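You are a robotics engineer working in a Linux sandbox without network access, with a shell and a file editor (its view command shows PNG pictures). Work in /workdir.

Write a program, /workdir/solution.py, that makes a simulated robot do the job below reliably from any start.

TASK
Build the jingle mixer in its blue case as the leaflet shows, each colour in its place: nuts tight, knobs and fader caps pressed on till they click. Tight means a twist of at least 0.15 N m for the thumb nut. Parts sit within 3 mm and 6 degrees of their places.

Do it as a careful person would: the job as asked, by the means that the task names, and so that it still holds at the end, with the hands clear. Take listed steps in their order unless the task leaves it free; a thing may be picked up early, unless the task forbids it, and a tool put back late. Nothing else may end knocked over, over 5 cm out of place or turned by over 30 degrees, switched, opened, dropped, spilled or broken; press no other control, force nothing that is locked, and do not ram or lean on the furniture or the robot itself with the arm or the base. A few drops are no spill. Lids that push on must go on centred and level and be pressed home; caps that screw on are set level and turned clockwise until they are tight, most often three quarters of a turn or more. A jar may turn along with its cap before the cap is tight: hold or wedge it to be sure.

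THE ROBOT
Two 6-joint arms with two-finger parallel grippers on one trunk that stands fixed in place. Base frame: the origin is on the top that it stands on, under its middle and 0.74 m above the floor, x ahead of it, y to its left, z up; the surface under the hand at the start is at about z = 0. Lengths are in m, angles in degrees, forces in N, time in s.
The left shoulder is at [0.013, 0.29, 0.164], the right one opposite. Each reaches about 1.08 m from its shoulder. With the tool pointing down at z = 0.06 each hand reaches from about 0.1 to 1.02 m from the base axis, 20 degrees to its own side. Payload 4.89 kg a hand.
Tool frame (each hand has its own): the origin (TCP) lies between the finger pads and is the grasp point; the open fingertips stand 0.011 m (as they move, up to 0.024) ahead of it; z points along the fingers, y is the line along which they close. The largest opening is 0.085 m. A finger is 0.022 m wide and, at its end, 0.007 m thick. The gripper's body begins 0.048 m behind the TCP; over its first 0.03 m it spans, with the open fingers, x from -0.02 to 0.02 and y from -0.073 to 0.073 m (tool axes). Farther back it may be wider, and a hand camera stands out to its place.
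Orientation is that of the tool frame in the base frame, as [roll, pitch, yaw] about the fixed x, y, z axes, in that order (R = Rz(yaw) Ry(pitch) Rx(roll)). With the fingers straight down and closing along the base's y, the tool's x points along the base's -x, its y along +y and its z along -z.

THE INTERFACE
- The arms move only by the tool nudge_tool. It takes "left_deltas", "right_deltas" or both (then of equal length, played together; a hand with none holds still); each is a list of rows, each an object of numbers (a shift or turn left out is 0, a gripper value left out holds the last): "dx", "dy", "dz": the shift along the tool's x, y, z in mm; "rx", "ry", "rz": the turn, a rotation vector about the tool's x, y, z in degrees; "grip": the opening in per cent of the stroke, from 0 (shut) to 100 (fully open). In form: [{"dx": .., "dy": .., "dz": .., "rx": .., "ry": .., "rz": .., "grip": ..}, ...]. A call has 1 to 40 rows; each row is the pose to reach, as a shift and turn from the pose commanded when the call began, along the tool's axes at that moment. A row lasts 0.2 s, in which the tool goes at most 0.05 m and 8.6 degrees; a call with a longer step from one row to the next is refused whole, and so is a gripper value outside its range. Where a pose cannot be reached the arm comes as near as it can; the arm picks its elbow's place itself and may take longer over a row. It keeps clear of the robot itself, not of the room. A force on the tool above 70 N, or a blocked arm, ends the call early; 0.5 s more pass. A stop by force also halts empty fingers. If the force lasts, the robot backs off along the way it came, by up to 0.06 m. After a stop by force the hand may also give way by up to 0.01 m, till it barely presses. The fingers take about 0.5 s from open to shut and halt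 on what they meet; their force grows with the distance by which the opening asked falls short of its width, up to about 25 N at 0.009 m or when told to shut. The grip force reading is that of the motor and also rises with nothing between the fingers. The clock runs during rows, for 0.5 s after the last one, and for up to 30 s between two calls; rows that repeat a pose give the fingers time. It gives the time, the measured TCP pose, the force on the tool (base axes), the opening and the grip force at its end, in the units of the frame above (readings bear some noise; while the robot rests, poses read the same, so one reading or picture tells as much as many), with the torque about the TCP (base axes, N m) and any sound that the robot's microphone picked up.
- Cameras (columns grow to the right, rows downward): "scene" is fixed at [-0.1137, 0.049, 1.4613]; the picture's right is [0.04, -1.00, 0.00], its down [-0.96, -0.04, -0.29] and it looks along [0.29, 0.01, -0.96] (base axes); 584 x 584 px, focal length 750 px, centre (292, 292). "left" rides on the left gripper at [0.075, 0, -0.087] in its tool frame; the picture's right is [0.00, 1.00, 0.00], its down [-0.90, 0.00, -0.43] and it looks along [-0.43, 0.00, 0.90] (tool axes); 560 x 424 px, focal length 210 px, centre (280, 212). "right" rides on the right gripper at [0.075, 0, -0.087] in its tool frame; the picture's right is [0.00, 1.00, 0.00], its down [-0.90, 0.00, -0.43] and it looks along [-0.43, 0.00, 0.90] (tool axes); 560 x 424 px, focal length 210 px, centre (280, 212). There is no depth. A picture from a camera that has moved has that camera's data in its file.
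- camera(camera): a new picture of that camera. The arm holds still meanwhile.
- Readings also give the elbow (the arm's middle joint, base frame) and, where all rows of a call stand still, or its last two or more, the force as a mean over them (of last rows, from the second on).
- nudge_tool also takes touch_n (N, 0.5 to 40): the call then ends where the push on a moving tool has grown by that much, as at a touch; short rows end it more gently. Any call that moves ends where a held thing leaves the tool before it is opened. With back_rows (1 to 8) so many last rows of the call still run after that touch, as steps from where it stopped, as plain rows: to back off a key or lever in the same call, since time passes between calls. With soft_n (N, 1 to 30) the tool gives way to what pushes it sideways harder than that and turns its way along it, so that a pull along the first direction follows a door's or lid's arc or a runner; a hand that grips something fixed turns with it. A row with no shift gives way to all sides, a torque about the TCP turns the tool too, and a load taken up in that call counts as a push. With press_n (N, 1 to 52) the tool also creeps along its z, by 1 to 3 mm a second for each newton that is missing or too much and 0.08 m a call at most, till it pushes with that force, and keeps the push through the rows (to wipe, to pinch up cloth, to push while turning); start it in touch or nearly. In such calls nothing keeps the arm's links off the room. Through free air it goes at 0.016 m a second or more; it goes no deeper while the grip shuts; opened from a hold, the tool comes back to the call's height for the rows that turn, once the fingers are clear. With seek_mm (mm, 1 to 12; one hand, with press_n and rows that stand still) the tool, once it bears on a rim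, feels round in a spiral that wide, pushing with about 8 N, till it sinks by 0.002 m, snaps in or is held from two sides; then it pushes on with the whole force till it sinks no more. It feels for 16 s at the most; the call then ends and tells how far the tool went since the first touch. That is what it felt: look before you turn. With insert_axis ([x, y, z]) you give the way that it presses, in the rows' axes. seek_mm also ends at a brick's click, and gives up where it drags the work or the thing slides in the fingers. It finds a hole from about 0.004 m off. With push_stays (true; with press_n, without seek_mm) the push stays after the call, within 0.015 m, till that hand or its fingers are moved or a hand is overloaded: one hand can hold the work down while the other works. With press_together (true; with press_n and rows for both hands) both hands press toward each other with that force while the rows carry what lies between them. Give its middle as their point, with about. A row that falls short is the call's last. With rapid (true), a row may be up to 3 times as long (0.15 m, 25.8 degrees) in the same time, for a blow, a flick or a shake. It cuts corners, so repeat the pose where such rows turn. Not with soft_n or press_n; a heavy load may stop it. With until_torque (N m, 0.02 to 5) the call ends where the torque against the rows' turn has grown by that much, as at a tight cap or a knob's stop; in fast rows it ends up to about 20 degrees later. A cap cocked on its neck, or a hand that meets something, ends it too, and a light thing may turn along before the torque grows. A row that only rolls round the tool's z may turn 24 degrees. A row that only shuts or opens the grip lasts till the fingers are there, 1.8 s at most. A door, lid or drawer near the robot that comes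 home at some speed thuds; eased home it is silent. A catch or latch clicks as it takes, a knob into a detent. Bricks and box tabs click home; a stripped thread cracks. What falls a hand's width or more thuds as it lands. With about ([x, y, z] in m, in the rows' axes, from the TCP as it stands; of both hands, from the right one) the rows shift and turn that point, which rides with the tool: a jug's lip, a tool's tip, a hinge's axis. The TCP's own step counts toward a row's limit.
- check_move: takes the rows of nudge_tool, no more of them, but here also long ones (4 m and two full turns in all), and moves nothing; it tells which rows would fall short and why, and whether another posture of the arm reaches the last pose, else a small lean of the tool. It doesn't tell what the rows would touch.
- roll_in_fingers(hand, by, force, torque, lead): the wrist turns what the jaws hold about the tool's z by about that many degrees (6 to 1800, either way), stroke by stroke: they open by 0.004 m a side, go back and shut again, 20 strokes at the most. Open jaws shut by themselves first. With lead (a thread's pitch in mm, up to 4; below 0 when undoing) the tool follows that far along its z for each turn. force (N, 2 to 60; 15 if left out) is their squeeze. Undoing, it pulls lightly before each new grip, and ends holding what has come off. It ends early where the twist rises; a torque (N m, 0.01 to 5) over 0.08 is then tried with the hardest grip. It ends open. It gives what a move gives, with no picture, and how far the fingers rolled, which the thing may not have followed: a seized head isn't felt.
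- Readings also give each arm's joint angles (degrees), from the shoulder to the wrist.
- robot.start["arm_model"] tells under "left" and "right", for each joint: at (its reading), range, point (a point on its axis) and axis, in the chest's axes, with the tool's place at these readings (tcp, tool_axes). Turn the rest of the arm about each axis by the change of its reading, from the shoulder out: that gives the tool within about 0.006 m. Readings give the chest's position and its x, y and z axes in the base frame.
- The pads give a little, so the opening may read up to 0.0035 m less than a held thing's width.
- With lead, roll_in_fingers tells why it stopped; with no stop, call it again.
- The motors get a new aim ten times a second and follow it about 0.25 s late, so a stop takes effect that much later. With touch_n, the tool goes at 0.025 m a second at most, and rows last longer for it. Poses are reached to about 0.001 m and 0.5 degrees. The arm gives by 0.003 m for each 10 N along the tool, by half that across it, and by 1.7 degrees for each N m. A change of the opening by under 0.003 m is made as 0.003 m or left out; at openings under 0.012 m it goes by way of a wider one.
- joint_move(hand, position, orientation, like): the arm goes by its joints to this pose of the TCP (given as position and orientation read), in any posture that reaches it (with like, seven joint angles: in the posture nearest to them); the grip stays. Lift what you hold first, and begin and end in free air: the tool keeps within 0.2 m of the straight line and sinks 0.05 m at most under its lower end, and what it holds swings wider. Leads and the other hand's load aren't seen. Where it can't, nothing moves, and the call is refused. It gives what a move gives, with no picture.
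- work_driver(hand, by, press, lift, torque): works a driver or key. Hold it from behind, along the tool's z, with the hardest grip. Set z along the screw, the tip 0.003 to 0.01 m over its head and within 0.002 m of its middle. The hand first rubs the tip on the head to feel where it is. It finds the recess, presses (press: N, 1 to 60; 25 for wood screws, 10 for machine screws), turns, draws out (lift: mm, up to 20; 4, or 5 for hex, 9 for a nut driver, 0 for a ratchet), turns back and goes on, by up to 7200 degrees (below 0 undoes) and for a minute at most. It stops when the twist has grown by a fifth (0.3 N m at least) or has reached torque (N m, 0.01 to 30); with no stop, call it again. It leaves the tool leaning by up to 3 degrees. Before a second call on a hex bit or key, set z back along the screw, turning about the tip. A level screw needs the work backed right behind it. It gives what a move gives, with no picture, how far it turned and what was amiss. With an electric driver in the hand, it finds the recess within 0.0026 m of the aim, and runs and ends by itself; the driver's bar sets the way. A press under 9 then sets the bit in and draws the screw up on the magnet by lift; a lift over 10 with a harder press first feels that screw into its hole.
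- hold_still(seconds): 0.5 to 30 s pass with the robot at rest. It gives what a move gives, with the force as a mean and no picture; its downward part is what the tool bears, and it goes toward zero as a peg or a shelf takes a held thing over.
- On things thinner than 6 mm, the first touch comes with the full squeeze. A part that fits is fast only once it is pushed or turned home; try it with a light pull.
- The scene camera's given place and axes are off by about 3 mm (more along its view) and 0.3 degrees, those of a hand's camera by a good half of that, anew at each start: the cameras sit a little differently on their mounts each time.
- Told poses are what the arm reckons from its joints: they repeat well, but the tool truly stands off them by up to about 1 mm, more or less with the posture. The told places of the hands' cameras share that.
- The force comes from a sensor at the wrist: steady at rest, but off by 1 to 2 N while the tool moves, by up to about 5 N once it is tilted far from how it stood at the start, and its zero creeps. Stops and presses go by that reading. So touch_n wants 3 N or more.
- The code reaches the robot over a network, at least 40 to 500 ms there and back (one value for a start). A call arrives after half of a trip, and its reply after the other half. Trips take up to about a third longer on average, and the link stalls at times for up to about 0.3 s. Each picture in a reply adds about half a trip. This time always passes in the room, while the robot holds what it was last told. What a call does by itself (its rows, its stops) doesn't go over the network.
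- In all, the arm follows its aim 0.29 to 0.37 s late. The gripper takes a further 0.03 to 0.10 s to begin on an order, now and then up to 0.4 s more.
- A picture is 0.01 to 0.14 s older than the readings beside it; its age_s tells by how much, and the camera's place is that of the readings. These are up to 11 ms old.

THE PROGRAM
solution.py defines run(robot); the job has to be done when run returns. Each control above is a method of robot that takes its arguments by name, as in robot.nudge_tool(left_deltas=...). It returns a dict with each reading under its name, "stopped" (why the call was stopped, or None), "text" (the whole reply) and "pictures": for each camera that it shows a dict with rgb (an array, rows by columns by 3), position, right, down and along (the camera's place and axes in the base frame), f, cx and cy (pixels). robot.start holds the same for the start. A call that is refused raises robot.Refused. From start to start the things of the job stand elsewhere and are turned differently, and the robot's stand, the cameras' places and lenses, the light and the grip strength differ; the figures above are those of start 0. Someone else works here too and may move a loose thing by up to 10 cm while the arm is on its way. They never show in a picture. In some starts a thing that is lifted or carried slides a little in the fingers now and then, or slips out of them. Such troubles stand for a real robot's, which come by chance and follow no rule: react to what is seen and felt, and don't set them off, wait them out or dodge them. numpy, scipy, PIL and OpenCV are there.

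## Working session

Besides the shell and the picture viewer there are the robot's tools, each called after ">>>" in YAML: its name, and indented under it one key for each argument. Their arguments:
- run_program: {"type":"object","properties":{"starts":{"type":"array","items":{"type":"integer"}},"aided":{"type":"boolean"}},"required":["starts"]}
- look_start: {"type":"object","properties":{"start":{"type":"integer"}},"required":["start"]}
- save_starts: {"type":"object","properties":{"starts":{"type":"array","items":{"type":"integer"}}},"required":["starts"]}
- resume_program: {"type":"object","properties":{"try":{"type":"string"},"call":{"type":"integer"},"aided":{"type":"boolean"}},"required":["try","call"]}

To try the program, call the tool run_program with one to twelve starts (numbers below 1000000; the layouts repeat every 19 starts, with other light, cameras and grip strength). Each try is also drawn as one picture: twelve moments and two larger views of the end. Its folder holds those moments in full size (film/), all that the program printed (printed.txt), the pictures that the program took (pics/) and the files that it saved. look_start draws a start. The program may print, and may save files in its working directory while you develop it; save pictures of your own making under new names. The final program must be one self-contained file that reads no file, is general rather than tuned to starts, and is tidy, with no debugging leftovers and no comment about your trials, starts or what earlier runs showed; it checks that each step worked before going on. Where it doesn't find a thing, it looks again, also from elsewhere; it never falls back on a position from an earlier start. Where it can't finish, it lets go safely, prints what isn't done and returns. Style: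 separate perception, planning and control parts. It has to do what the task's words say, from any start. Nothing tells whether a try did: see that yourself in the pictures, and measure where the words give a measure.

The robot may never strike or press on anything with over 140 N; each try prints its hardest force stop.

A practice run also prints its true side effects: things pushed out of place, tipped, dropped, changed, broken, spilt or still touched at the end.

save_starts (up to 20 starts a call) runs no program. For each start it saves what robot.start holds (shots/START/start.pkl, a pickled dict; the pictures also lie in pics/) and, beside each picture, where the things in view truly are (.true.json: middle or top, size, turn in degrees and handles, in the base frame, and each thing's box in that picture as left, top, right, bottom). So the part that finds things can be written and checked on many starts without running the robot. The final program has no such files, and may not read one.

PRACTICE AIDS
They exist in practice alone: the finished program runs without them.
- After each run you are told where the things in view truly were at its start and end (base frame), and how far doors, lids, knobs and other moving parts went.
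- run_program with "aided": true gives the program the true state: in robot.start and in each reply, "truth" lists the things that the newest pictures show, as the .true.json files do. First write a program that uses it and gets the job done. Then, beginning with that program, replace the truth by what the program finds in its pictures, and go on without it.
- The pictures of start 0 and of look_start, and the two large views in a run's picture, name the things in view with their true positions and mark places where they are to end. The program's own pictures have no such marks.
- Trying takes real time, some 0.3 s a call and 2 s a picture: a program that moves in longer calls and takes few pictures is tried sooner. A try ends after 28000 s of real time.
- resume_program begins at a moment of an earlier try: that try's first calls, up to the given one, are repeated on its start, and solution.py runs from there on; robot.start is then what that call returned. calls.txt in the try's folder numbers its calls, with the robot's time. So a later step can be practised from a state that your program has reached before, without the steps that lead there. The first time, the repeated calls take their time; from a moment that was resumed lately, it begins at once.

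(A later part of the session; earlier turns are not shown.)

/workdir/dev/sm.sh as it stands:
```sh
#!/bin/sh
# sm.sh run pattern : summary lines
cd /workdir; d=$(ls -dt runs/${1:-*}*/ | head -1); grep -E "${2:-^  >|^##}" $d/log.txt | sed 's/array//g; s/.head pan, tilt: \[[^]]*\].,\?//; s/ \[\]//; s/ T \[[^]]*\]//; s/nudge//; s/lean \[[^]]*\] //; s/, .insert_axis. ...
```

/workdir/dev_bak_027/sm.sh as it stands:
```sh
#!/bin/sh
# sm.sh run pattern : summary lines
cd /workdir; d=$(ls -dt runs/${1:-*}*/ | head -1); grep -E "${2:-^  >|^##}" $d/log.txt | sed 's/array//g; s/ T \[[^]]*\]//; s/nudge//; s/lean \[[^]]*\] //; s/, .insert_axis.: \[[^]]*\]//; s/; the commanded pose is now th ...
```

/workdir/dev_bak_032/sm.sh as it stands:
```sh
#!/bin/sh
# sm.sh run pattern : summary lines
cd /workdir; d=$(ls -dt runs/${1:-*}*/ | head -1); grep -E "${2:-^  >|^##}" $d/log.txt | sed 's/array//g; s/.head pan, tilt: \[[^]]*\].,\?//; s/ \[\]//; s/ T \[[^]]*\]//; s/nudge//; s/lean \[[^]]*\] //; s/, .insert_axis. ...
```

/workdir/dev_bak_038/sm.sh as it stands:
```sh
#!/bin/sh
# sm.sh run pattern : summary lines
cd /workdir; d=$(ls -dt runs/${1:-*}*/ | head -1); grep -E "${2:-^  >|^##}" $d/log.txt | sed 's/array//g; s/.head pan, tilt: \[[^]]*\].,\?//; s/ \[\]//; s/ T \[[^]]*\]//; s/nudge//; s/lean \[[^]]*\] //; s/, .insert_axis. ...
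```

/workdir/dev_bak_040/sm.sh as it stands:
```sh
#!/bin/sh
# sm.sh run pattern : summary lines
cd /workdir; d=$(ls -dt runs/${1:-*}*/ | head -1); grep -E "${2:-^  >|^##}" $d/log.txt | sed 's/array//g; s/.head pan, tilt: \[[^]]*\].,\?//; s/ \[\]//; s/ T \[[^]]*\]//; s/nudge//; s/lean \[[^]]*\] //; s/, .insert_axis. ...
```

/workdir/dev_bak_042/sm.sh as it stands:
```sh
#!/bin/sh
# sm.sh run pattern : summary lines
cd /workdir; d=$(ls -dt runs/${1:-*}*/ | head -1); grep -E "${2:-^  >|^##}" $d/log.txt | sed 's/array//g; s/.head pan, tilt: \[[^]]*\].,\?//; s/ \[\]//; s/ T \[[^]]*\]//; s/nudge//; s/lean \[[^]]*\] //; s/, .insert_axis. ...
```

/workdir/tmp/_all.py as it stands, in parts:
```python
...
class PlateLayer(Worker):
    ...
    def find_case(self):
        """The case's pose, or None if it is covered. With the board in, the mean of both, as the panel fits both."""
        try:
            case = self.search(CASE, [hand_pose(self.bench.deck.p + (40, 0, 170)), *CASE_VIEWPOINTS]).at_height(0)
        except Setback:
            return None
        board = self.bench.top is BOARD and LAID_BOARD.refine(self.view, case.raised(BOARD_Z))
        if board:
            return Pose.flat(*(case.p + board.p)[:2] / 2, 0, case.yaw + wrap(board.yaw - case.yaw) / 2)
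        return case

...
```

>>> run_program:
  starts: [162,164,165,166,167,168]
  aided: true

```text
start 162: the program ran to its end; ended at 2988 s after 2149 calls; force stops 0; side effects: none; picture: runs/046_start162/film.png
truly, at the start (base frame, m): circuit board middle [0.265, 0.425, 0.032], turned -90.0 degrees; front panel middle [0.46, 0.425, 0.029], turned -90.0 degrees; green jingle pad middle [0.398, -0.184, 0.015], turned -50.0 degrees; orange jingle pad middle [0.401, -0.105, 0.015], turned -162.0 degrees; purple jingle pad middle [0.385, -0.286, 0.015], turned -90.0 degrees; white jingle pad middle [0.462, -0.269, 0.011], turned -146.0 degrees; thumb nut middle [0.325, -0.094, 0.011], turned -90.0 degrees; thumb nut middle [0.325, -0.158, 0.011], turned -90.0 degrees; thumb nut middle [0.335, -0.232, 0.011], turned -74.0 degrees; thumb nut middle [0.325, -0.286, 0.011], turned -90.0 degrees; red knob middle [0.268, -0.09, 0.014], turned -90.0 degrees; red knob middle [0.285, -0.234, 0.014], turned -161.0 degrees; blue knob middle [0.268, -0.19, 0.014], turned -90.0 degrees; blue knob middle [0.23, -0.099, 0.014], turned 171.0 degrees; yellow knob middle [0.268, -0.14, 0.014], turned -90.0 degrees; yellow knob middle [0.268, -0.29, 0.014], turned -90.0 degrees
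truly, at the end (base frame, m): circuit board middle [0.27, 0.104, 0.036], turned -89.0 degrees; front panel middle [0.269, 0.104, 0.047], turned -89.0 degrees; green jingle pad middle [0.267, 0.064, 0.034], turned -179.0 degrees; orange jingle pad middle [0.267, 0.022, 0.034], turned -89.0 degrees; purple jingle pad middle [0.224, 0.064, 0.034], turned -179.0 degrees; white jingle pad middle [0.225, 0.022, 0.034], turned 91.0 degrees; thumb nut middle [0.338, -0.013, 0.044], turned -77.0 degrees; thumb nut middle [0.334, 0.221, 0.044], turned -80.0 degrees; thumb nut middle [0.204, -0.015, 0.044], turned -65.0 degrees; thumb nut middle [0.2, 0.219, 0.044], turned -7.0 degrees; red knob middle [0.319, 0.185, 0.048], turned -29.0 degrees; red knob middle [0.279, 0.184, 0.048], turned -83.0 degrees; blue knob middle [0.279, 0.146, 0.048], turned -151.0 degrees; blue knob middle [0.319, 0.147, 0.048], turned -157.0 degrees; yellow knob middle [0.32, 0.109, 0.048], turned -61.0 degrees; yellow knob middle [0.275, -0.013, 0.069], turned -95.0 degrees
Stopped, because the hand could not get at a yellow knob. Not done: the knobs; the fader caps.

start 164: the program ran to its end; ended at 1676 s after 1044 calls; force stops 0; side effects: none; picture: runs/046_start164/film.png
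truly, at the start (base frame, m): circuit board middle [0.275, 0.38, 0.032], turned -88.0 degrees; front panel middle [0.47, 0.385, 0.029], turned -88.0 degrees; green jingle pad middle [0.37, -0.274, 0.015], turned -99.0 degrees; orange jingle pad middle [0.385, -0.144, 0.015], turned -90.0 degrees; purple jingle pad middle [0.385, -0.336, 0.015], turned -90.0 degrees; white jingle pad middle [0.462, -0.267, 0.011], turned 122.0 degrees; thumb nut middle [0.319, -0.156, 0.011], turned 90.0 degrees; thumb nut middle [0.316, -0.199, 0.011], turned -138.0 degrees; thumb nut middle [0.325, -0.272, 0.011], turned -90.0 degrees; thumb nut middle [0.325, -0.336, 0.011], turned -90.0 degrees; red knob middle [0.461, -0.317, 0.01], turned 153.0 degrees; red knob middle [0.372, -0.216, 0.014], turned 150.0 degrees; blue knob middle [0.268, -0.24, 0.014], turned -90.0 degrees; blue knob middle [0.229, -0.122, 0.014], turned -34.0 degrees; yellow knob middle [0.268, -0.19, 0.014], turned -90.0 degrees; yellow knob middle [0.268, -0.34, 0.014], turned -90.0 degrees
truly, at the end (base frame, m): circuit board middle [0.268, 0.056, 0.036], turned -89.0 degrees; front panel middle [0.268, 0.055, 0.047], turned -90.0 degrees; green jingle pad middle [0.264, 0.015, 0.034], turned -179.0 degrees; orange jingle pad middle [0.265, -0.026, 0.034], turned -179.0 degrees; purple jingle pad middle [0.223, 0.015, 0.034], turned -89.0 degrees; white jingle pad middle [0.223, -0.027, 0.034], turned 1.0 degrees; thumb nut middle [0.2, 0.172, 0.044], turned 158.0 degrees; thumb nut middle [0.336, -0.061, 0.044], turned -156.0 degrees; thumb nut middle [0.334, 0.173, 0.044], turned -157.0 degrees; thumb nut middle [0.202, -0.062, 0.044], turned -166.0 degrees; red knob middle [0.277, 0.136, 0.048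], turned -130.0 degrees; red knob middle [0.317, 0.136, 0.048], turned -164.0 degrees; blue knob middle [0.317, 0.098, 0.048], turned -64.0 degrees; blue knob middle [0.277, 0.098, 0.048], turned -67.0 degrees; yellow knob middle [0.278, 0.06, 0.048], turned 157.0 degrees; yellow knob middle [0.318, 0.06, 0.048], turned -64.0 degrees
The mixer is built.

start 165: the program ran to its end; ended at 1311 s after 809 calls; force stops 0; side effects: none; picture: runs/046_start165/film.png
truly, at the start (base frame, m): circuit board middle [0.315, 0.425, 0.032], turned -90.0 degrees; front panel middle [0.51, 0.425, 0.029], turned -90.0 degrees; green jingle pad middle [0.435, -0.222, 0.015], turned -90.0 degrees; orange jingle pad middle [0.323, -0.19, 0.015], turned -94.0 degrees; purple jingle pad middle [0.435, -0.286, 0.015], turned -90.0 degrees; white jingle pad middle [0.435, -0.158, 0.015], turned -90.0 degrees; thumb nut middle [0.375, -0.094, 0.011], turned -90.0 degrees; thumb nut middle [0.418, -0.082, 0.011], turned -8.0 degrees; thumb nut middle [0.385, -0.191, 0.011], turned -139.0 degrees; thumb nut middle [0.375, -0.286, 0.011], turned -90.0 degrees; red knob middle [0.318, -0.09, 0.014], turned -90.0 degrees; red knob middle [0.318, -0.24, 0.014], turned -90.0 degrees; blue knob middle [0.485, -0.236, 0.01], turned -30.0 degrees; blue knob middle [0.242, -0.067, 0.014], turned -67.0 degrees; yellow knob middle [0.365, -0.141, 0.014], turned -121.0 degrees; yellow knob middle [0.318, -0.29, 0.014], turned -90.0 degrees
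truly, at the end (base frame, m): circuit board middle [0.319, 0.111, 0.036], turned -90.0 degrees; front panel middle [0.32, 0.109, 0.047], turned -90.0 degrees; green jingle pad middle [0.315, 0.071, 0.034], turned -180.0 degrees; orange jingle pad middle [0.316, 0.029, 0.034], turned 90.0 degrees; purple jingle pad middle [0.273, 0.07, 0.034], turned 0.0 degrees; white jingle pad middle [0.273, 0.028, 0.034], turned 180.0 degrees; thumb nut middle [0.386, -0.007, 0.044], turned -144.0 degrees; thumb nut middle [0.252, 0.227, 0.044], turned -36.0 degrees; thumb nut middle [0.386, 0.227, 0.044], turned -154.0 degrees; thumb nut middle [0.252, -0.007, 0.044], turned -78.0 degrees; red knob middle [0.369, 0.191, 0.048], turned -49.0 degrees; red knob middle [0.329, 0.191, 0.048], turned -18.0 degrees; blue knob middle [0.329, 0.153, 0.048], turned 50.0 degrees; blue knob middle [0.369, 0.153, 0.048], turned -29.0 degrees; yellow knob middle [0.369, 0.115, 0.048], turned -91.0 degrees; yellow knob middle [0.329, 0.115, 0.048], turned -97.0 degrees
The mixer is built.

start 166: the program ran to its end; ended at 1952 s after 1028 calls; force stops 0; side effects: none; picture: runs/046_start166/film.png
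truly, at the start (base frame, m): circuit board middle [0.265, 0.325, 0.032], turned -90.0 degrees; front panel middle [0.523, 0.324, 0.029], turned -47.0 degrees; green jingle pad middle [0.461, -0.312, 0.011], turned -104.0 degrees; orange jingle pad middle [0.385, -0.194, 0.015], turned -90.0 degrees; purple jingle pad middle [0.385, -0.386, 0.015], turned -90.0 degrees; white jingle pad middle [0.394, -0.256, 0.015], turned 109.0 degrees; thumb nut middle [0.325, -0.194, 0.011], turned -90.0 degrees; thumb nut middle [0.338, -0.271, 0.011], turned 175.0 degrees; thumb nut middle [0.325, -0.322, 0.011], turned -90.0 degrees; thumb nut middle [0.325, -0.386, 0.011], turned -90.0 degrees; red knob middle [0.268, -0.19, 0.014], turned -90.0 degrees; red knob middle [0.363, -0.344, 0.014], turned 157.0 degrees; blue knob middle [0.268, -0.29, 0.014], turned -90.0 degrees; blue knob middle [0.191, -0.169, 0.014], turned 73.0 degrees; yellow knob middle [0.297, -0.252, 0.014], turned -156.0 degrees; yellow knob middle [0.268, -0.39, 0.014], turned -90.0 degrees
truly, at the end (base frame, m): circuit board middle [0.268, 0.01, 0.036], turned -90.0 degrees; front panel middle [0.269, 0.009, 0.047], turned -90.0 degrees; green jingle pad middle [0.264, -0.03, 0.034], turned 90.0 degrees; orange jingle pad middle [0.264, -0.072, 0.034], turned -91.0 degrees; purple jingle pad middle [0.222, -0.03, 0.034], turned -180.0 degrees; white jingle pad middle [0.222, -0.072, 0.034], turned 0.0 degrees; thumb nut middle [0.202, 0.127, 0.044], turned -9.0 degrees; thumb nut middle [0.335, -0.108, 0.044], turned 156.0 degrees; thumb nut middle [0.336, 0.126, 0.044], turned -42.0 degrees; thumb nut middle [0.201, -0.107, 0.044], turned -142.0 degrees; red knob middle [0.318, 0.09, 0.048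], turned -97.0 degrees; red knob middle [0.278, 0.09, 0.048], turned -123.0 degrees; blue knob middle [0.278, 0.052, 0.048], turned -66.0 degrees; blue knob middle [0.318, 0.052, 0.048], turned 112.0 degrees; yellow knob middle [0.318, 0.014, 0.048], turned -117.0 degrees; yellow knob middle [0.278, 0.014, 0.048], turned -112.0 degrees
The mixer is built.

start 167: the program ran to its end; ended at 6666 s after 3485 calls; force stops 0; side effects: none; picture: runs/046_start167/film.png
truly, at the start (base frame, m): circuit board middle [0.258, 0.451, 0.032], turned -93.0 degrees; front panel middle [0.51, 0.428, 0.029], turned -177.0 degrees; green jingle pad middle [0.414, -0.272, 0.011], turned -9.0 degrees; orange jingle pad middle [0.22, -0.216, 0.015], turned 24.0 degrees; purple jingle pad middle [0.335, -0.286, 0.015], turned -90.0 degrees; white jingle pad middle [0.345, -0.127, 0.015], turned 86.0 degrees; thumb nut middle [0.275, -0.094, 0.011], turned -90.0 degrees; thumb nut middle [0.375, -0.041, 0.007], turned -123.0 degrees; thumb nut middle [0.275, -0.222, 0.011], turned -90.0 degrees; thumb nut middle [0.275, -0.286, 0.011], turned -90.0 degrees; red knob middle [0.23, -0.069, 0.014], turned 156.0 degrees; red knob middle [0.405, -0.224, 0.01], turned -75.0 degrees; blue knob middle [0.327, -0.205, 0.014], turned -180.0 degrees; blue knob middle [-0.032, -0.094, 0.01], turned 0.0 degrees; yellow knob middle [0.218, -0.14, 0.014], turned -90.0 degrees; yellow knob middle [0.218, -0.29, 0.014], turned -90.0 degrees
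truly, at the end (base frame, m): circuit board middle [0.219, 0.107, 0.036], turned -89.0 degrees; front panel middle [0.219, 0.107, 0.047], turned -89.0 degrees; green jingle pad middle [0.216, 0.067, 0.034], turned -178.0 degrees; orange jingle pad middle [0.217, 0.025, 0.034], turned -179.0 degrees; purple jingle pad middle [0.174, 0.067, 0.034], turned 91.0 degrees; white jingle pad middle [0.175, 0.025, 0.034], turned 1.0 degrees; thumb nut middle [0.15, 0.222, 0.044], turned -67.0 degrees; thumb nut middle [0.288, -0.009, 0.044], turned 163.0 degrees; thumb nut middle [0.154, -0.012, 0.044], turned -88.0 degrees; thumb nut middle [0.284, 0.225, 0.044], turned -131.0 degrees; red knob middle [0.268, 0.188, 0.048], turned 128.0 degrees; red knob middle [0.228, 0.187, 0.048], turned 17.0 degrees; blue knob middle [0.269, 0.15, 0.048], turned -149.0 degrees; blue knob middle [0.229, 0.149, 0.048], turned 23.0 degrees; yellow knob middle [0.269, 0.112, 0.048], turned -60.0 degrees; yellow knob middle [0.229, 0.111, 0.048], turned -170.0 degrees
The mixer is built.

start 168: the program ran to its end; ended at 1729 s after 915 calls; force stops 0; side effects: none; picture: runs/046_start168/film.png
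truly, at the start (base frame, m): circuit board middle [0.265, 0.375, 0.032], turned -90.0 degrees; front panel middle [0.519, 0.364, 0.029], turned 128.0 degrees; green jingle pad middle [0.4, -0.258, 0.015], turned -151.0 degrees; orange jingle pad middle [0.38, -0.129, 0.015], turned -99.0 degrees; purple jingle pad middle [0.385, -0.336, 0.015], turned -90.0 degrees; white jingle pad middle [0.386, -0.19, 0.015], turned 82.0 degrees; thumb nut middle [0.323, -0.186, 0.011], turned 147.0 degrees; thumb nut middle [0.283, -0.137, 0.011], turned 11.0 degrees; thumb nut middle [0.338, -0.244, 0.011], turned 67.0 degrees; thumb nut middle [0.325, -0.336, 0.011], turned -90.0 degrees; red knob middle [0.458, -0.279, 0.01], turned 164.0 degrees; red knob middle [0.268, -0.29, 0.014], turned -90.0 degrees; blue knob middle [0.268, -0.24, 0.014], turned -90.0 degrees; blue knob middle [0.082, -0.166, 0.01], turned -72.0 degrees; yellow knob middle [0.274, -0.181, 0.014], turned -143.0 degrees; yellow knob middle [0.268, -0.34, 0.014], turned -90.0 degrees
truly, at the end (base frame, m): circuit board middle [0.269, 0.057, 0.036], turned -90.0 degrees; front panel middle [0.27, 0.057, 0.047], turned -90.0 degrees; green jingle pad middle [0.265, 0.018, 0.034], turned 90.0 degrees; orange jingle pad middle [0.266, -0.024, 0.034], turned -180.0 degrees; purple jingle pad middle [0.223, 0.017, 0.034], turned 91.0 degrees; white jingle pad middle [0.224, -0.026, 0.034], turned -90.0 degrees; thumb nut middle [0.202, 0.174, 0.044], turned -144.0 degrees; thumb nut middle [0.337, -0.059, 0.044], turned -68.0 degrees; thumb nut middle [0.336, 0.175, 0.044], turned 80.0 degrees; thumb nut middle [0.203, -0.06, 0.044], turned -81.0 degrees; red knob middle [0.278, 0.137, 0.048],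 turned -113.0 degrees; red knob middle [0.318, 0.138, 0.048], turned -45.0 degrees; blue knob middle [0.318, 0.1, 0.048], turned -62.0 degrees; blue knob middle [0.278, 0.099, 0.048], turned -16.0 degrees; yellow knob middle [0.279, 0.061, 0.048], turned -69.0 degrees; yellow knob middle [0.319, 0.062, 0.048], turned -62.0 degrees
The mixer is built.
```

```bash
cd /workdir && for s in 162 164 165 166 167 168; do echo "== $s"; dev/sm.sh 046_start$s '^##|> stray' 400 | sed "s/'//g; s/## //; s/Setback: //; s/the right arm was stopped.*left the tool/SLIP/; s/ > stray_part/S/; s/\.[0-9]*\([],]\| ,\| \]\)/\1/g; s/  */ /g; s/[()]//g; s/fader //; s/thumb //" | cut -c1-75 | uniq -c | sed 's/^ *//; s/^1 //' | head -30 | tr '\n' ';'; echo; done | cut -c1-1500
```

```text
== 162
DROP orange pad 107 [orange jingle pad, [255, -42, 15], 98];DROP purple pad 172 [purple jingle pad, [198, 11, 39], 132];the fingers missed the pad.;DROP ochre nut 566;DROP blue knob 728;DROP yellow knob 763;9 the hand could not get at a yellow knob.;Stopped, because the hand could not get at a yellow knob. Not done: the kno;
== 164
DROP orange pad 107 [orange jingle pad, [307, -92, 20], 58];DROP purple pad 183 [purple jingle pad, [228, -23, 36], 11];DROP ochre nut 357;SLIP.;DROP blue knob 590 [blue knob, [273, 48, 47], 90];the fingers missed the knob.;DROP yellow knob 718 [yellow knob, [273, -93, 10], 180];S yellow, knob, [272, -93, 16 ];S yellow, knob, [272 , -93, 16 ];the knob could not be gripped squarely.;DROP red cap 942;DROP yellow cap 1010;The mixer is built.;
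== 165
DROP orange pad 111 [orange jingle pad, [340, -85, 15], 180];DROP purple pad 199;DROP ochre nut 361;DROP blue knob 538;DROP yellow knob 572 [yellow knob, [349, 68, 47], 88];DROP red cap 704;DROP yellow cap 771;The mixer is built.;
== 166
DROP orange pad 105 [orange jingle pad, [278, -102, 41], 11];DROP purple pad 154 [orange jingle pad, [265, -71, 35], 7, purple jingle pa;DROP ochre nut 344;DROP blue knob 500 [blue knob, [289, -57, 47], 89];DROP yellow knob 611 [yellow knob, [290, -80, 47], 90];the knob could not be gripped squarely.;the fingers met something beside the knob.;the fingers missed the knob.;the fingers met something beside the knob.;DROP red cap 868;DROP yellow cap 994;The mixer is built.;
== 167
DROP orange pad 108 [orange jingle pad, [197, -46, 23], 70];S orange, pad, [197, -43, 26 ];there is no free spot for the pad.;DROP purple pad 735 [purple jingle pad, [148, 15, 39], 134];SLIP.;DROP ochre nut 1041;DROP blue knob 1206;DROP yellow knob 1252 [yellow knob, [256, -39, 10], 180];the fingers met something beside the knob.;2 the knob could not be gripped squarely.;DROP red cap 1593;S red, cap, [173, -42, 20 ];6 there is no free spot for the cap.;the fingers met something beside the cap.;the cap could not be gripped squarely.;DROP yellow cap 3446;The mixer is built.;
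== 168
DROP orange pad 107 [orange jingle pad, [297, -91, 15], 98];DROP purple pad 169 [purple jingle pad, [249, -98, 25], 75];DROP ochre nut 384;DROP blue knob 557 [blue knob, [262, 76, 47], 90];2 the fingers met something beside the knob.;DROP yellow knob 694;DROP red cap 759;DROP yellow cap 843;The mixer is built.;
```

```bash
cd /workdir && ls && ls dev && wc -l dev/p[0-9]*.py && cat dev/p5_job.py
```

```text
dev
dev_bak_027
dev_bak_032
dev_bak_038
dev_bak_040
dev_bak_042
log.txt
pics
runs
shots
solution.py
start0
survey
tmp
ba.py
cam.py
cx.sh
dbg.py
dv.py
e_.py
ed.py
lg.sh
lib0.py
lib1.py
mk.sh
p1_common.py
p2a_views.py
p2b_parts.py
p2c_bench.py
p3a_reach.py
p3b_plans.py
p4a_control.py
p4b_skills.py
p5_job.py
sm.sh
vw.py
x_bite.py
x_drop.py
x_drop2.py
x_flip.py
x_reach.py
  131 dev/p1_common.py
  390 dev/p2a_views.py
  386 dev/p2b_parts.py
  125 dev/p2c_bench.py
   72 dev/p3a_reach.py
  299 dev/p3b_plans.py
  119 dev/p4a_control.py
  467 dev/p4b_skills.py
  100 dev/p5_job.py
 2089 total
# ======================================================================================
# The job
# ======================================================================================

class Job:
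    """The leaflet's steps, in their order."""

    def __init__(self, robot):
        self.rig, self.bench = Rig(robot), Bench()
        self.layer = PlateLayer(self.rig.left, self.bench)
        self.fitter = Fitter(self.rig.right, self.bench)

    def steps(self):
        return [("reading the leaflet and finding the parts", self.prepare),
                ("the circuit board", lambda: self.lay(BOARD_PLATE)),
                ("the jingle pads", lambda: self.fit_all(PAD)),
                ("the front panel", lambda: self.lay(PANEL_PLATE)),
                ("the thumb nuts", lambda: self.fit_all(NUT)),
                ("the knobs", lambda: self.fit_all(KNOB)),
                ("the fader caps", lambda: self.fit_all(CAP))]

    @staticmethod
    def persist(action, *remedies, attempts=6):
        """Does the action; after a setback, first the remedies and then the action again."""
        for attempt in range(attempts):
            try:
                for remedy in remedies if attempt else ():
                    remedy()
                return action()
            except Setback as setback:
                print(f"Setback: {setback}.")
                if attempt == attempts - 1:
                    raise

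    def prepare(self):
        for worker in (self.layer, self.fitter):
            worker.rise(345)
        self.layer.park()
        self.rig.right.move(hand_pose((330, -150, 345)))
        self.bench.deck = self.persist(self.fitter.calibrate, attempts=3)
        plan = {NUT: NUT.colours * len(STUDS), **self.persist(self.fitter.read_leaflet, attempts=2)}
        self.bench.places = [Place(kind, colour, spot)
                             for kind, spots in ((PAD, FRAMES), (NUT, STUDS), (KNOB, SHAFTS), (CAP, LEVERS))
                             for spot, colour in zip(spots, plan[kind])]
        self.persist(self.fitter.survey, attempts=2)

    def lay(self, plate):
        self.fitter.park()
        self.layer.come()
        if plate is BOARD_PLATE:
            self.persist(self.layer.calibrate, attempts=3)
        self.persist(lambda: self.try_to_lay(plate), self.layer.let_go)
        self.bench.top = plate.thing
        self.layer.park()
        self.persist(self.fitter.find_deck, attempts=2)

    def try_to_lay(self, plate):
        """The left hand measures the case. While it fetches the plate, the right one watches that the case stays."""
        layer, bench = self.layer, self.bench
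        case = layer.find_case()
        bench.deck = case or bench.deck
        before = case and CASE.track(self.rig.right.look(), case, FLAT)
        layer.pick(plate)
        layer.bring(plate)
        after = case and CASE.track(self.rig.right.look(), before or case, FLAT)
        if not after or after.distance(before or case) > (2 if before else 6) or after.angle(case) > 2:
            self.fitter.find_deck()
            self.fitter.park()
        case = bench.deck
        if not (layer.lay(plate, case) or layer.lay(plate, case)):
            raise Setback(f"the {plate.thing.name} did not go down on the studs")
        layer.release()
        if not layer.is_laid(plate, case):
            raise Setback(f"the {plate.thing.name} does not lie flat in its place")

    def fit_all(self, kind):
        for place in self.bench.places:
            if place.kind is kind:
                self.persist(lambda: self.fitter.fit(place), self.fitter.let_go, self.fitter.take_stock, attempts=9)

    def withdraw(self):
        for action in (self.fitter.let_go, self.layer.let_go, lambda: self.fitter.rise(200)):
            try:
                action()
            except Setback as setback:
                print(f"While letting go: {setback}.")


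def run(robot):
    job = Job(robot)
    steps = job.steps()
    try:
        while steps:
            steps[0][1]()
            steps.pop(0)
        print("The mixer is built.")
    except Setback as setback:
        print(f"Stopped, because {setback}. Not done: {'; '.join(name for name, _ in steps)}.")
    finally:
        job.withdraw()
```

```bash
cd /workdir && cat dev/p4b_skills.py
```

```text
class Worker:
    """What both arms can do."""

    def __init__(self, arm, bench):
        self.arm, self.bench = arm, bench
        self.planner = Planner(bench, arm.reach, [arm.rig.left.reach.base, arm.rig.right.reach.base])
        self.view = None

    def rise(self, z=CARRY_Z, grip=None):
        if self.arm.aim.p[2] < z - 1:
            self.arm.move(self.planner.obstacles().above(self.arm.aim, z), step=20, grip=grip)

    def search(self, thing, viewpoints, heights=(None,)):
        """Looks for a large thing from one viewpoint after another."""
        for viewpoint in viewpoints:
            self.arm.move(viewpoint, grip=OPEN)
            self.view = self.arm.look()
            for z in heights:
                pose = thing.find(self.view, z)
                if pose:
                    return pose
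        raise Setback(f"the {thing.name} was not found")

    def calibrate(self):
        """Finds the case, and from it how the camera sits on this hand. Returns the case's pose."""
        side = -np.sign(self.arm.reach.base[1])
        case = self.search(CASE, CASE_VIEWPOINTS)
        views = []
        for offset, yaw, pitch in (((0, -60 * side, 200), 0, 0), ((0, 0, 130), -60 * side, 0), ((0, 0, 130), 0, -20),
                                   ((-30, 40 * side, 120), 0, 20), ((0, 0, 130), 100 * side, 0)):
            self.arm.move(hand_pose(case.at_height(0).p + offset, yaw, pitch))
            views.append(self.arm.look())
        mount, case = calibrate_mount(views, CASE.edges, case)
        if not all(CASE.refine(view, case) for view in views):
            raise Setback("the case moved while it was measured")
        self.arm.mount = mount
        return case


CASE_VIEWPOINTS = [hand_pose(point) for point in ((330, 70, 260), (330, -20, 280), (330, 160, 280), (260, 70, 300))]
PLATE_VIEWPOINTS = [(90, 340, 240), (270, 340, 280), (170, 340, 320), (130, 480, 300), (270, 480, 300), (90, 200, 300)]
SAGS = [(0, 0, 0), (6, 0, 0), (-6, 0, 0)] + [(0, side * angle, 0) for angle in (7, 15, 24) for side in (-1, 1)]


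class PlateLayer(Worker):
    """Lays the board and the panel on the studs, with the left arm.

    `hold` is a held plate's pose in the hand's axes, and `trail` the poses by which it has come."""

    def __init__(self, arm, bench):
        super().__init__(arm, bench)
        self.hold = None
        self.trail = []

    def come(self):
        self.arm.move(hand_pose((380, 400, max(self.arm.aim.p[2], 250))), grip=OPEN)

    def park(self):
        self.rise(150)
        self.come()
        self.arm.move(hand_pose((193, 840, 350), 60))

    def find(self, plate):
        offsets = PLATE_VIEWPOINTS[plate is PANEL_PLATE:] + PLATE_VIEWPOINTS[:1]
        viewpoints = [hand_pose(self.bench.deck.p + offset) for offset in offsets] + CASE_VIEWPOINTS[:1]
        return self.search(plate.thing, viewpoints, (RACK_Z, 3, 42))

    def choose_grip(self, plate, pose):
        for grip in self.planner.plate_grips(plate, pose, self.arm.aim):
            if self.arm.reaches(*plate_approach(pose @ grip), pose @ grip):
                return grip
        raise Setback(f"the {plate.thing.name} cannot be carried from where it lies")

    def pick(self, plate):
        arm = self.arm
        pose = self.find(plate)
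        grip = self.choose_grip(plate, pose)
        arm.move(*plate_approach(pose @ grip), grip=plate.width + 18)
        pose = plate.thing.track(arm.look(), pose)
        if not pose:
            raise Setback(f"the {plate.thing.name} is no longer where it was")
        hand = pose @ grip
        arm.move(backed(hand, 28), step=15)
        if arm.feel(backed(hand, 4 * plate.fingertips_down), 5):
            raise Setback(f"the fingers met something over the {plate.thing.name}")
        if plate.fingertips_down:
            arm.feel(backed(hand, -2), 1)
        arm.grip(0)
        self.hold, self.trail = arm.pose.inverse() @ pose, self.planner.plate_lift(pose)
        self.check_grip(plate)
        self.carry(*self.trail, step=8)

    def check_grip(self, plate):
        if abs(self.arm.opening - plate.width) > 3.5:
            raise Setback(f"the {plate.thing.name} is not in the fingers")

    def measure_hold(self, plate):
        """Sees how the plate hangs in the fingers now. Returns its pose."""
        self.check_grip(plate)
        view, guess = self.arm.look(), self.arm.pose @ self.hold
        fits = (fit_edges([view], plate.thing.edges, self.arm.pose @ Pose((0, 0, 0), rotation(sag)) @ self.hold, FREE,
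                          (12, 8, 5, 3, 2, 1.5))
                for sag in SAGS)
        pose = next((fit.pose for fit in fits if plate.thing.trusts(fit)), None) or plate.thing.find(view, guess.p[2])
        if not pose:
            raise Setback(f"the {plate.thing.name} has slid in the fingers")
        self.hold = self.arm.pose.inverse() @ pose
        return pose

    def bring(self, plate):
        """Carries the plate to beside the case."""
        start = self.measure_hold(plate).levelled().at_height(PLATE_CARRY_Z)
        plan = self.planner.plate_route(start, self.bench.deck, self.hold)
        if not plan:
            raise Setback(f"there is no way to the case with the {plate.thing.name}")
        self.carry(*plan[0])
        self.trail += plan[0]

    def carry(self, *poses, step=22.0, turn=6.0):
        self.arm.move(*(pose @ self.hold.inverse() for pose in poses), step=step, turn=turn, about=self.hold.p)

    def lay(self, plate, case):
        """Lowers the plate on the studs. Tells whether it went down; if not, it is lifted again."""
        arm = self.arm
        self.carry(case.raised(PLATE_CARRY_Z))
        self.measure_hold(plate)
        self.carry(case.raised(SHAFT_Z + 10), step=8, turn=3)
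        self.measure_hold(plate)
        arm.line_up(case.raised(SHAFT_Z + 6) @ self.hold.inverse())
        for attempt in range(3):
            if attempt:
                arm.press(8, seek_mm=2 + attempt)
            arm.feel(arm.aim.raised(plate.z - 2.5 - (arm.pose @ self.hold).p[2]), 2)
            pose = self.measure_hold(plate)
            if plate.lies_flat(pose):
                return True
        arm.move(arm.aim.raised(PLATE_CARRY_Z - pose.p[2]), step=6)
        return False

    def release(self):
        self.arm.grip(self.arm.opening + 12)
        self.hold = None
        self.rise(130)

    def is_laid(self, plate, case):
        for offset in ((40, 0, 150), (20, 30, 180)):
            self.arm.move(hand_pose(case.p + offset), grip=OPEN)
            pose = plate.thing.track(self.arm.look(), case.raised(plate.z))
            if pose and plate.lies_flat(pose) and pose.angle(case) < 5:
                return True
        return False

    def find_case(self):
        """The case's pose, or None if it is covered. With the board in, the mean of both, as the panel fits both."""
        try:
            case = self.search(CASE, [hand_pose(self.bench.deck.p + (40, 0, 170)), *CASE_VIEWPOINTS]).at_height(0)
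        except Setback:
            return None
        board = self.bench.top is BOARD and LAID_BOARD.refine(self.view, case.raised(BOARD_Z))
        if board:
            return Pose.flat(*(case.p + board.p)[:2] / 2, 0, case.yaw + wrap(board.yaw - case.yaw) / 2)
        return case

    def let_go(self):
        """Takes what the hand may still hold back to where it came from."""
        if self.hold and self.arm.opening > 3:
            pose = self.arm.pose @ self.hold
            self.carry(pose.at_height(PLATE_CARRY_Z), *reversed(self.trail), step=15, turn=4)
            self.arm.feel(self.trail[0].at_height(0) @ self.hold.inverse(), 3)
        if self.hold:
            self.release()
        self.rise(130)


PART_VIEWPOINTS = [((90, -270, 200), 0), ((-30, -230, 190), 0), ((-130, -200, 190), 90),
                   ((170, -400, 200), 0), ((-220, -230, 200), 120), ((30, -380, 170), 60), ((0, -440, 170), 180),
                   ((-110, -60, 170), 90), ((70, -170, 150), -40), ((-80, -260, 150), 160), ((20, -260, 140), 90),
                   ((30, 0, 170), 0), ((-110, 110, 170), 90), ((30, 180, 200), 60)]
NUT_OPENING = 33.0


class Fitter(Worker):
    """Fetches the small parts and fits them, with the right arm. `held` is a part in the hand's axes."""

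    def __init__(self, arm, bench):
        super().__init__(arm, bench)
        self.held = self.grasp = None
        self.strength = 25.0
        self.tried = []

    def travel(self, goal, *further, grip=None):
        """Goes up, across and down to the goal, if it and the further poses can be reached. Tells whether."""
        arm = self.arm
        routes = itertools.islice(self.planner.routes(arm.aim, goal, grip or arm.opening), 3)
        route = next((route for route in routes if arm.reaches(*route, goal, *further, grip=grip)), None)
        if route:
            legs = (([arm.aim, route[0]], 20), (route, 42), ([route[-1], goal], 16))
            arm.glide([pose for poses, step in legs for pose in arm.reach.path(poses, step, 8.2)], grip)
        return route is not None

    def park(self):
        """Waits aside, with the camera on the case."""
        self.rise()
        self.arm.move(hand_pose((self.bench.deck.p[0] + 50, -200, 200), 40), hand_pose((380, -380, 260), 100, 20),
                      grip=OPEN)

    def read_leaflet(self):
        x, y, _ = self.bench.deck.p
        self.bench.leaflet = self.search(LEAFLET, [hand_pose((x + dx, y + dy, 220), 0, 30)
                                                   for dx, dy in ((40, -130), (0, -60), (20, -220), (0, 40))])
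        for offset in ((-65, 0, 75), (-50, 25, 80), (-80, -30, 90)):
            self.arm.move(hand_pose(self.bench.leaflet(PLAN_MIDDLE) + offset, 0, 30))
            view = self.arm.look()
            self.bench.leaflet = LEAFLET.track(view, self.bench.leaflet) or self.bench.leaflet
            plan = read_plan(view, self.bench.leaflet)
            if plan:
                return plan
        raise Setback("the colours in the leaflet could not be read")

    def views_round(self, viewpoints):
        """Looks at the loose parts from one viewpoint after another."""
        for offset, yaw in viewpoints:
            viewpoint = hand_pose(self.bench.deck.p + offset, yaw)
            outward = unit(np.r_[viewpoint.p[:2] - self.arm.reach.base, 0])
            if self.travel(viewpoint.shifted(outward * max(20 - self.arm.reach.slack(viewpoint), 0)), grip=OPEN):
                view = self.arm.look()
                tray = self.bench.tray
                tray = tray and TRAY.refine(view, tray) or TRAY.find(view) or tray
                self.bench.tray = tray and tray.at_height(0)
                self.bench.note_parts(view)
                yield view

    def survey(self):
        list(self.views_round(PART_VIEWPOINTS[:3]))

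    def find_deck(self):
        """Looks at the mixer from above."""
        self.travel(hand_pose(self.bench.deck.p + (40, 0, 150)), grip=OPEN)
        self.view = self.arm.look()
        if not self.bench.note_deck(self.view):
            thing, z = (PANEL, PANEL_Z) if self.bench.top is PANEL else (CASE, RIM_Z)
            self.bench.deck = self.search(thing, CASE_VIEWPOINTS, (z,)).levelled().at_height(0)

    def take_stock(self):
        """Looks at the mixer, and at what may have fallen on it or beside it."""
        self.find_deck()
        self.bench.note_parts(self.view)

    def look_for(self, kind, colour):
        """Looks round till such a part is seen. Failing that, it may be a stray one."""
        views = []
        for view in self.views_round(PART_VIEWPOINTS):
            if self.bench.stock(kind, colour):
                return
            views.append(view)
        self.find_deck()
        self.bench.note_stray([*views, self.view], kind, colour)

    def locate(self, kind, colour):
        if not self.bench.stock(kind, colour):
            self.look_for(kind, colour)
        if not self.bench.stock(kind, colour):
            raise Setback(f"no {colour} {kind.name} was found")
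        return max(self.bench.stock(kind, colour),
                   key=lambda part: part.quality - part.toppled - part.pose.distance(self.arm.aim) / 900)

    def is_spent(self, hand, allowed=1):
        """Whether this pose has been tried too often for the part that is being fetched."""
        return sum(hand.distance(pose) < 8 and hand.angle(pose) < 10 for pose in self.tried) > allowed

    def approach(self, kind, colour):
        """Brings the hand over a part of this sort. Returns the part, as seen from near by, and its grasp."""
        for _ in range(6):
            part = self.locate(kind, colour)
            if not part.upright and any(self.travel(pose, grip=45) for pose in self.planner.viewpoints(part)):
                self.bench.note_parts(self.arm.look())
                part = self.locate(kind, colour)
            grasp = next((grasp for grasp in self.planner.grasps(part) if not self.is_spent(grasp.hand)
                          and self.travel(backed(grasp.hand, 42), grasp.hand, grip=max(grasp.opening, 45))), None)
            if grasp and not part.upright:
                return part, grasp
            if grasp:
                seen = [other for other in self.bench.note_parts(self.arm.look())
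                        if (other.kind, other.colour) == (kind, colour) and norm(other.middle - part.middle) < 10]
                for other in seen:
                    for better in self.planner.grasps(other):
                        if (better.hand.angle(grasp.hand) < 25 and not self.is_spent(better.hand)
                                and self.arm.reaches(better.hand, grip=better.opening)):
                            return other, better
                self.tried.append(grasp.hand)
            self.bench.forget(part)
        raise Setback(f"the hand could not get at a {colour} {kind.name}")

    def pick(self, kind, colour):
        """Takes up a part. Tells whether it sits in the fingers so that it can be fitted."""
        arm = self.arm
        part, grasp = self.approach(kind, colour)
        self.tried.append(grasp.hand)
        arm.move(backed(grasp.hand, kind.height), step=15, grip=grasp.opening)
        self.bench.forget(part)
        if arm.feel(grasp.hand, 5) and arm.pose.distance(grasp.hand) > 2 + 5 * part.stray:
            raise Setback(f"the fingers met something beside the {kind.name}")
        arm.grip(0)
        if abs(arm.opening - grasp.width) > grasp.leeway:
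            raise Setback(f"the fingers missed the {kind.name}")
        self.tried.pop()
        self.strength = float(arm.reading("finger_force"))
        miss = grasp.hand.inverse()(part.middle) - arm.pose.inverse()(part.middle)
        self.held, self.grasp = replace(part, pose=grasp.hold.shifted(miss * (-1, 0, -1))), grasp
        return grasp.direct

    def put_down(self):
        """Stands the held part on a free spot, each time in another way."""
        arm, part = self.arm, self.held
        for rest in self.planner.rests(part, arm.aim, self.grasp.rest_pitch):
            if not self.is_spent(rest, 0) and self.travel(rest.raised(35), rest):
                self.tried.append(rest)
                arm.feel(rest.raised(-8), 3.5)
                if arm.pose.p[2] < rest.p[2] + 11:
                    self.bench.loose.append(part.placed(rest))
                    return self.release(12)
        raise Setback(f"there is no free spot for the {part.kind.name}")

    def release(self, play):
        self.arm.grip(self.arm.opening + play)
        self.held = None
        self.rise()

    def let_go(self):
        if self.held and self.arm.opening > 8:
            self.put_down()
        else:
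            self.release(8)

    def fetch(self, kind, colour):
        """Takes up a part so that it can be fitted. One that lies badly is first stood on a free spot."""
        for _ in range(6):
            if self.pick(kind, colour):
                return self.tried.clear()
            self.put_down()
        raise Setback(f"the {kind.name} could not be gripped squarely")

    def come_over(self, place, hand, height, grip=None):
        """Goes this high over a pose that is given in the seated part's axes. Returns the part's turn."""
        for turn in self.planner.turns(place, hand.inverse()):
            goal = self.bench.seat(place, turn) @ hand
            if self.travel(goal.raised(height), goal, grip=grip):
                return turn
        raise Setback(f"the place of the {place.kind.name} is out of reach")

    def offer(self, place):
        """Carries the held part over its place and lowers it till it bears."""
        arm, bench, hand = self.arm, self.bench, self.held.pose.inverse()
        drop = ENTRY_Z[place.kind] - SEAT_Z[place.kind]
        place.begun = place.kind is not PAD
        turn = self.come_over(place, hand, drop + 16)
        view = arm.look()
        if abs(held_shift(view.within(arm.pose), self.held)) > 2.7 and place.attempts % 3:
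            raise Setback(f"the {place.kind.name} has slid in the fingers")
        if not bench.note_deck(view):
            raise Setback("the mixer is no longer where it was")
        seated = bench.seat(place, turn) @ hand
        arm.line_up(seated.raised(drop + 6))
        arm.feel(seated.raised(-2), 1.7 if drop < 9 else 2.2)

    def foot_height(self):
        return (self.arm.pose @ self.held.pose).p[2]

    def sink(self, z, force, least_drop):
        """Presses, and then feels round, till the held part's foot is below z or has dropped. Tells whether."""
        z = max(z, self.foot_height() - least_drop)
        self.arm.press(force, rows=5)
        if self.foot_height() > z:
            self.arm.press(force, seek_mm=3)
        return self.foot_height() <= z

    def seat_pad(self):
        """A pad that will not sink may be in already, and low in the fingers. It is let go, and the camera tells."""
        self.sink(SEAT_Z[PAD] + 1.5, 7, 2.6)
        self.release(5)

    def press_on(self, place):
        """Presses a knob or cap on till it clicks: held in the fingers, and if that won't do, from above."""
        rig, clicks = self.arm.rig, self.arm.rig.clicks
        if self.held:
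            if not self.sink(ENTRY_Z[place.kind] - 4, 10, 5) and rig.clicks == clicks:
                raise Setback(f"the {place.kind.name} did not go on")
            if rig.clicks == clicks:
                self.arm.press(25, rows=5)
            self.release(8)
        is_home = rig.clicks > clicks or self.press_from_above(place)
        if not is_home and rig.clicks == clicks:
            raise Setback(f"the {place.kind.name} did not click")

    def press_from_above(self, place):
        """Presses on a knob or cap with the shut fingertips. Tells whether it is then right down."""
        arm, hand = self.arm, hand_pose((0, 0, place.kind.height + TIP))
        home = self.bench.seat(place, self.come_over(place, hand, 18, grip=0)) @ hand
        arm.feel(home.raised(-2), 2.5)
        arm.press(32, rows=7)
        is_down = arm.pose.p[2] < home.p[2] + 0.5
        self.rise(grip=45)
        return is_down

    def screw_on(self, place):
        """Sets the held nut on its stud, or takes hold of the one that is on it, and screws it down."""
        if not self.held:
            hand = hand_pose((0, 0, SPIN_HEIGHTS[-1] - PANEL_Z))
            turn = self.come_over(place, hand, 18, NUT_OPENING)
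            self.arm.feel(self.bench.seat(place, turn) @ hand, 3)
        elif not self.sink(STUD_Z - 1.5, 8, 2.2) or self.foot_height() < SEAT_Z[NUT] + 1:
            raise Setback("the nut did not go on its stud")
        self.held = None
        self.screw_down()

    def squeeze(self, force):
        """The opening to ask for, to grip a nut with about this force."""
        return NUT.size[0] - 9 * force / self.strength

    def screw_down(self):
        """Runs a nut down in light, quick strokes, then tries it and nips it up with a firm grip."""
        arm = self.arm
        lowest = self.planner.lowest_spin(arm.pose, NUT_OPENING)

        def regrip(roll, force):
            sink = arm.pose.p[2] - np.clip(arm.pose.p[2], lowest + 0.9, SPIN_HEIGHTS[-1] + 0.9)
            arm.roll(arm.reach.roll(arm.pose) - roll, 23.8, sink, (NUT_OPENING, self.squeeze(force)))
            if abs(arm.opening - NUT.size[0]) > 1.6:
                arm.grip(NUT_OPENING)
                raise Setback("the fingers have lost the nut")

        arm.grip(self.squeeze(15))
        for _ in range(14):
            angle = arm.reach.roll(arm.pose) + ROLL_LIMIT
            if "torque" in arm.roll(angle, 23.8, angle / 360, until_torque=0.11):
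                regrip(max(arm.reach.roll(arm.pose), -40), 30)
                if "torque" in arm.roll(70, 5, until_torque=0.18):
                    arm.roll(30, 5)
                    return self.release(8)
            regrip(ROLL_LIMIT, 15)
        raise Setback("the nut did not get tight")

    def views_of(self, place):
        """Looks at a place from where the hand is, and then from other sides."""
        for yaw in (None, 0, 90, 170):
            if yaw is None or self.travel(hand_pose(self.bench.seat(place).at_height(CARRY_Z).p, yaw), grip=OPEN):
                view = self.arm.look()
                if self.bench.note_deck(view):
                    yield view

    def fit(self, place):
        """Fills a place. A part that has already got on its stud, shaft or lever is made fast where it is."""
        place.attempts += 1
        place.begun = place.begun and any(self.bench.is_entered(view, place) for view in self.views_of(place))
        if not place.begun:
            self.fetch(place.kind, place.colour)
            self.offer(place)
        if place.kind is PAD:
            self.seat_pad()
        elif place.kind is NUT:
            self.screw_on(place)
        else:
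            self.press_on(place)
        if not any(self.bench.note_place(view, place) for view in self.views_of(place)):
            raise Setback(f"the {place.kind.name} does not sit in its place")
```

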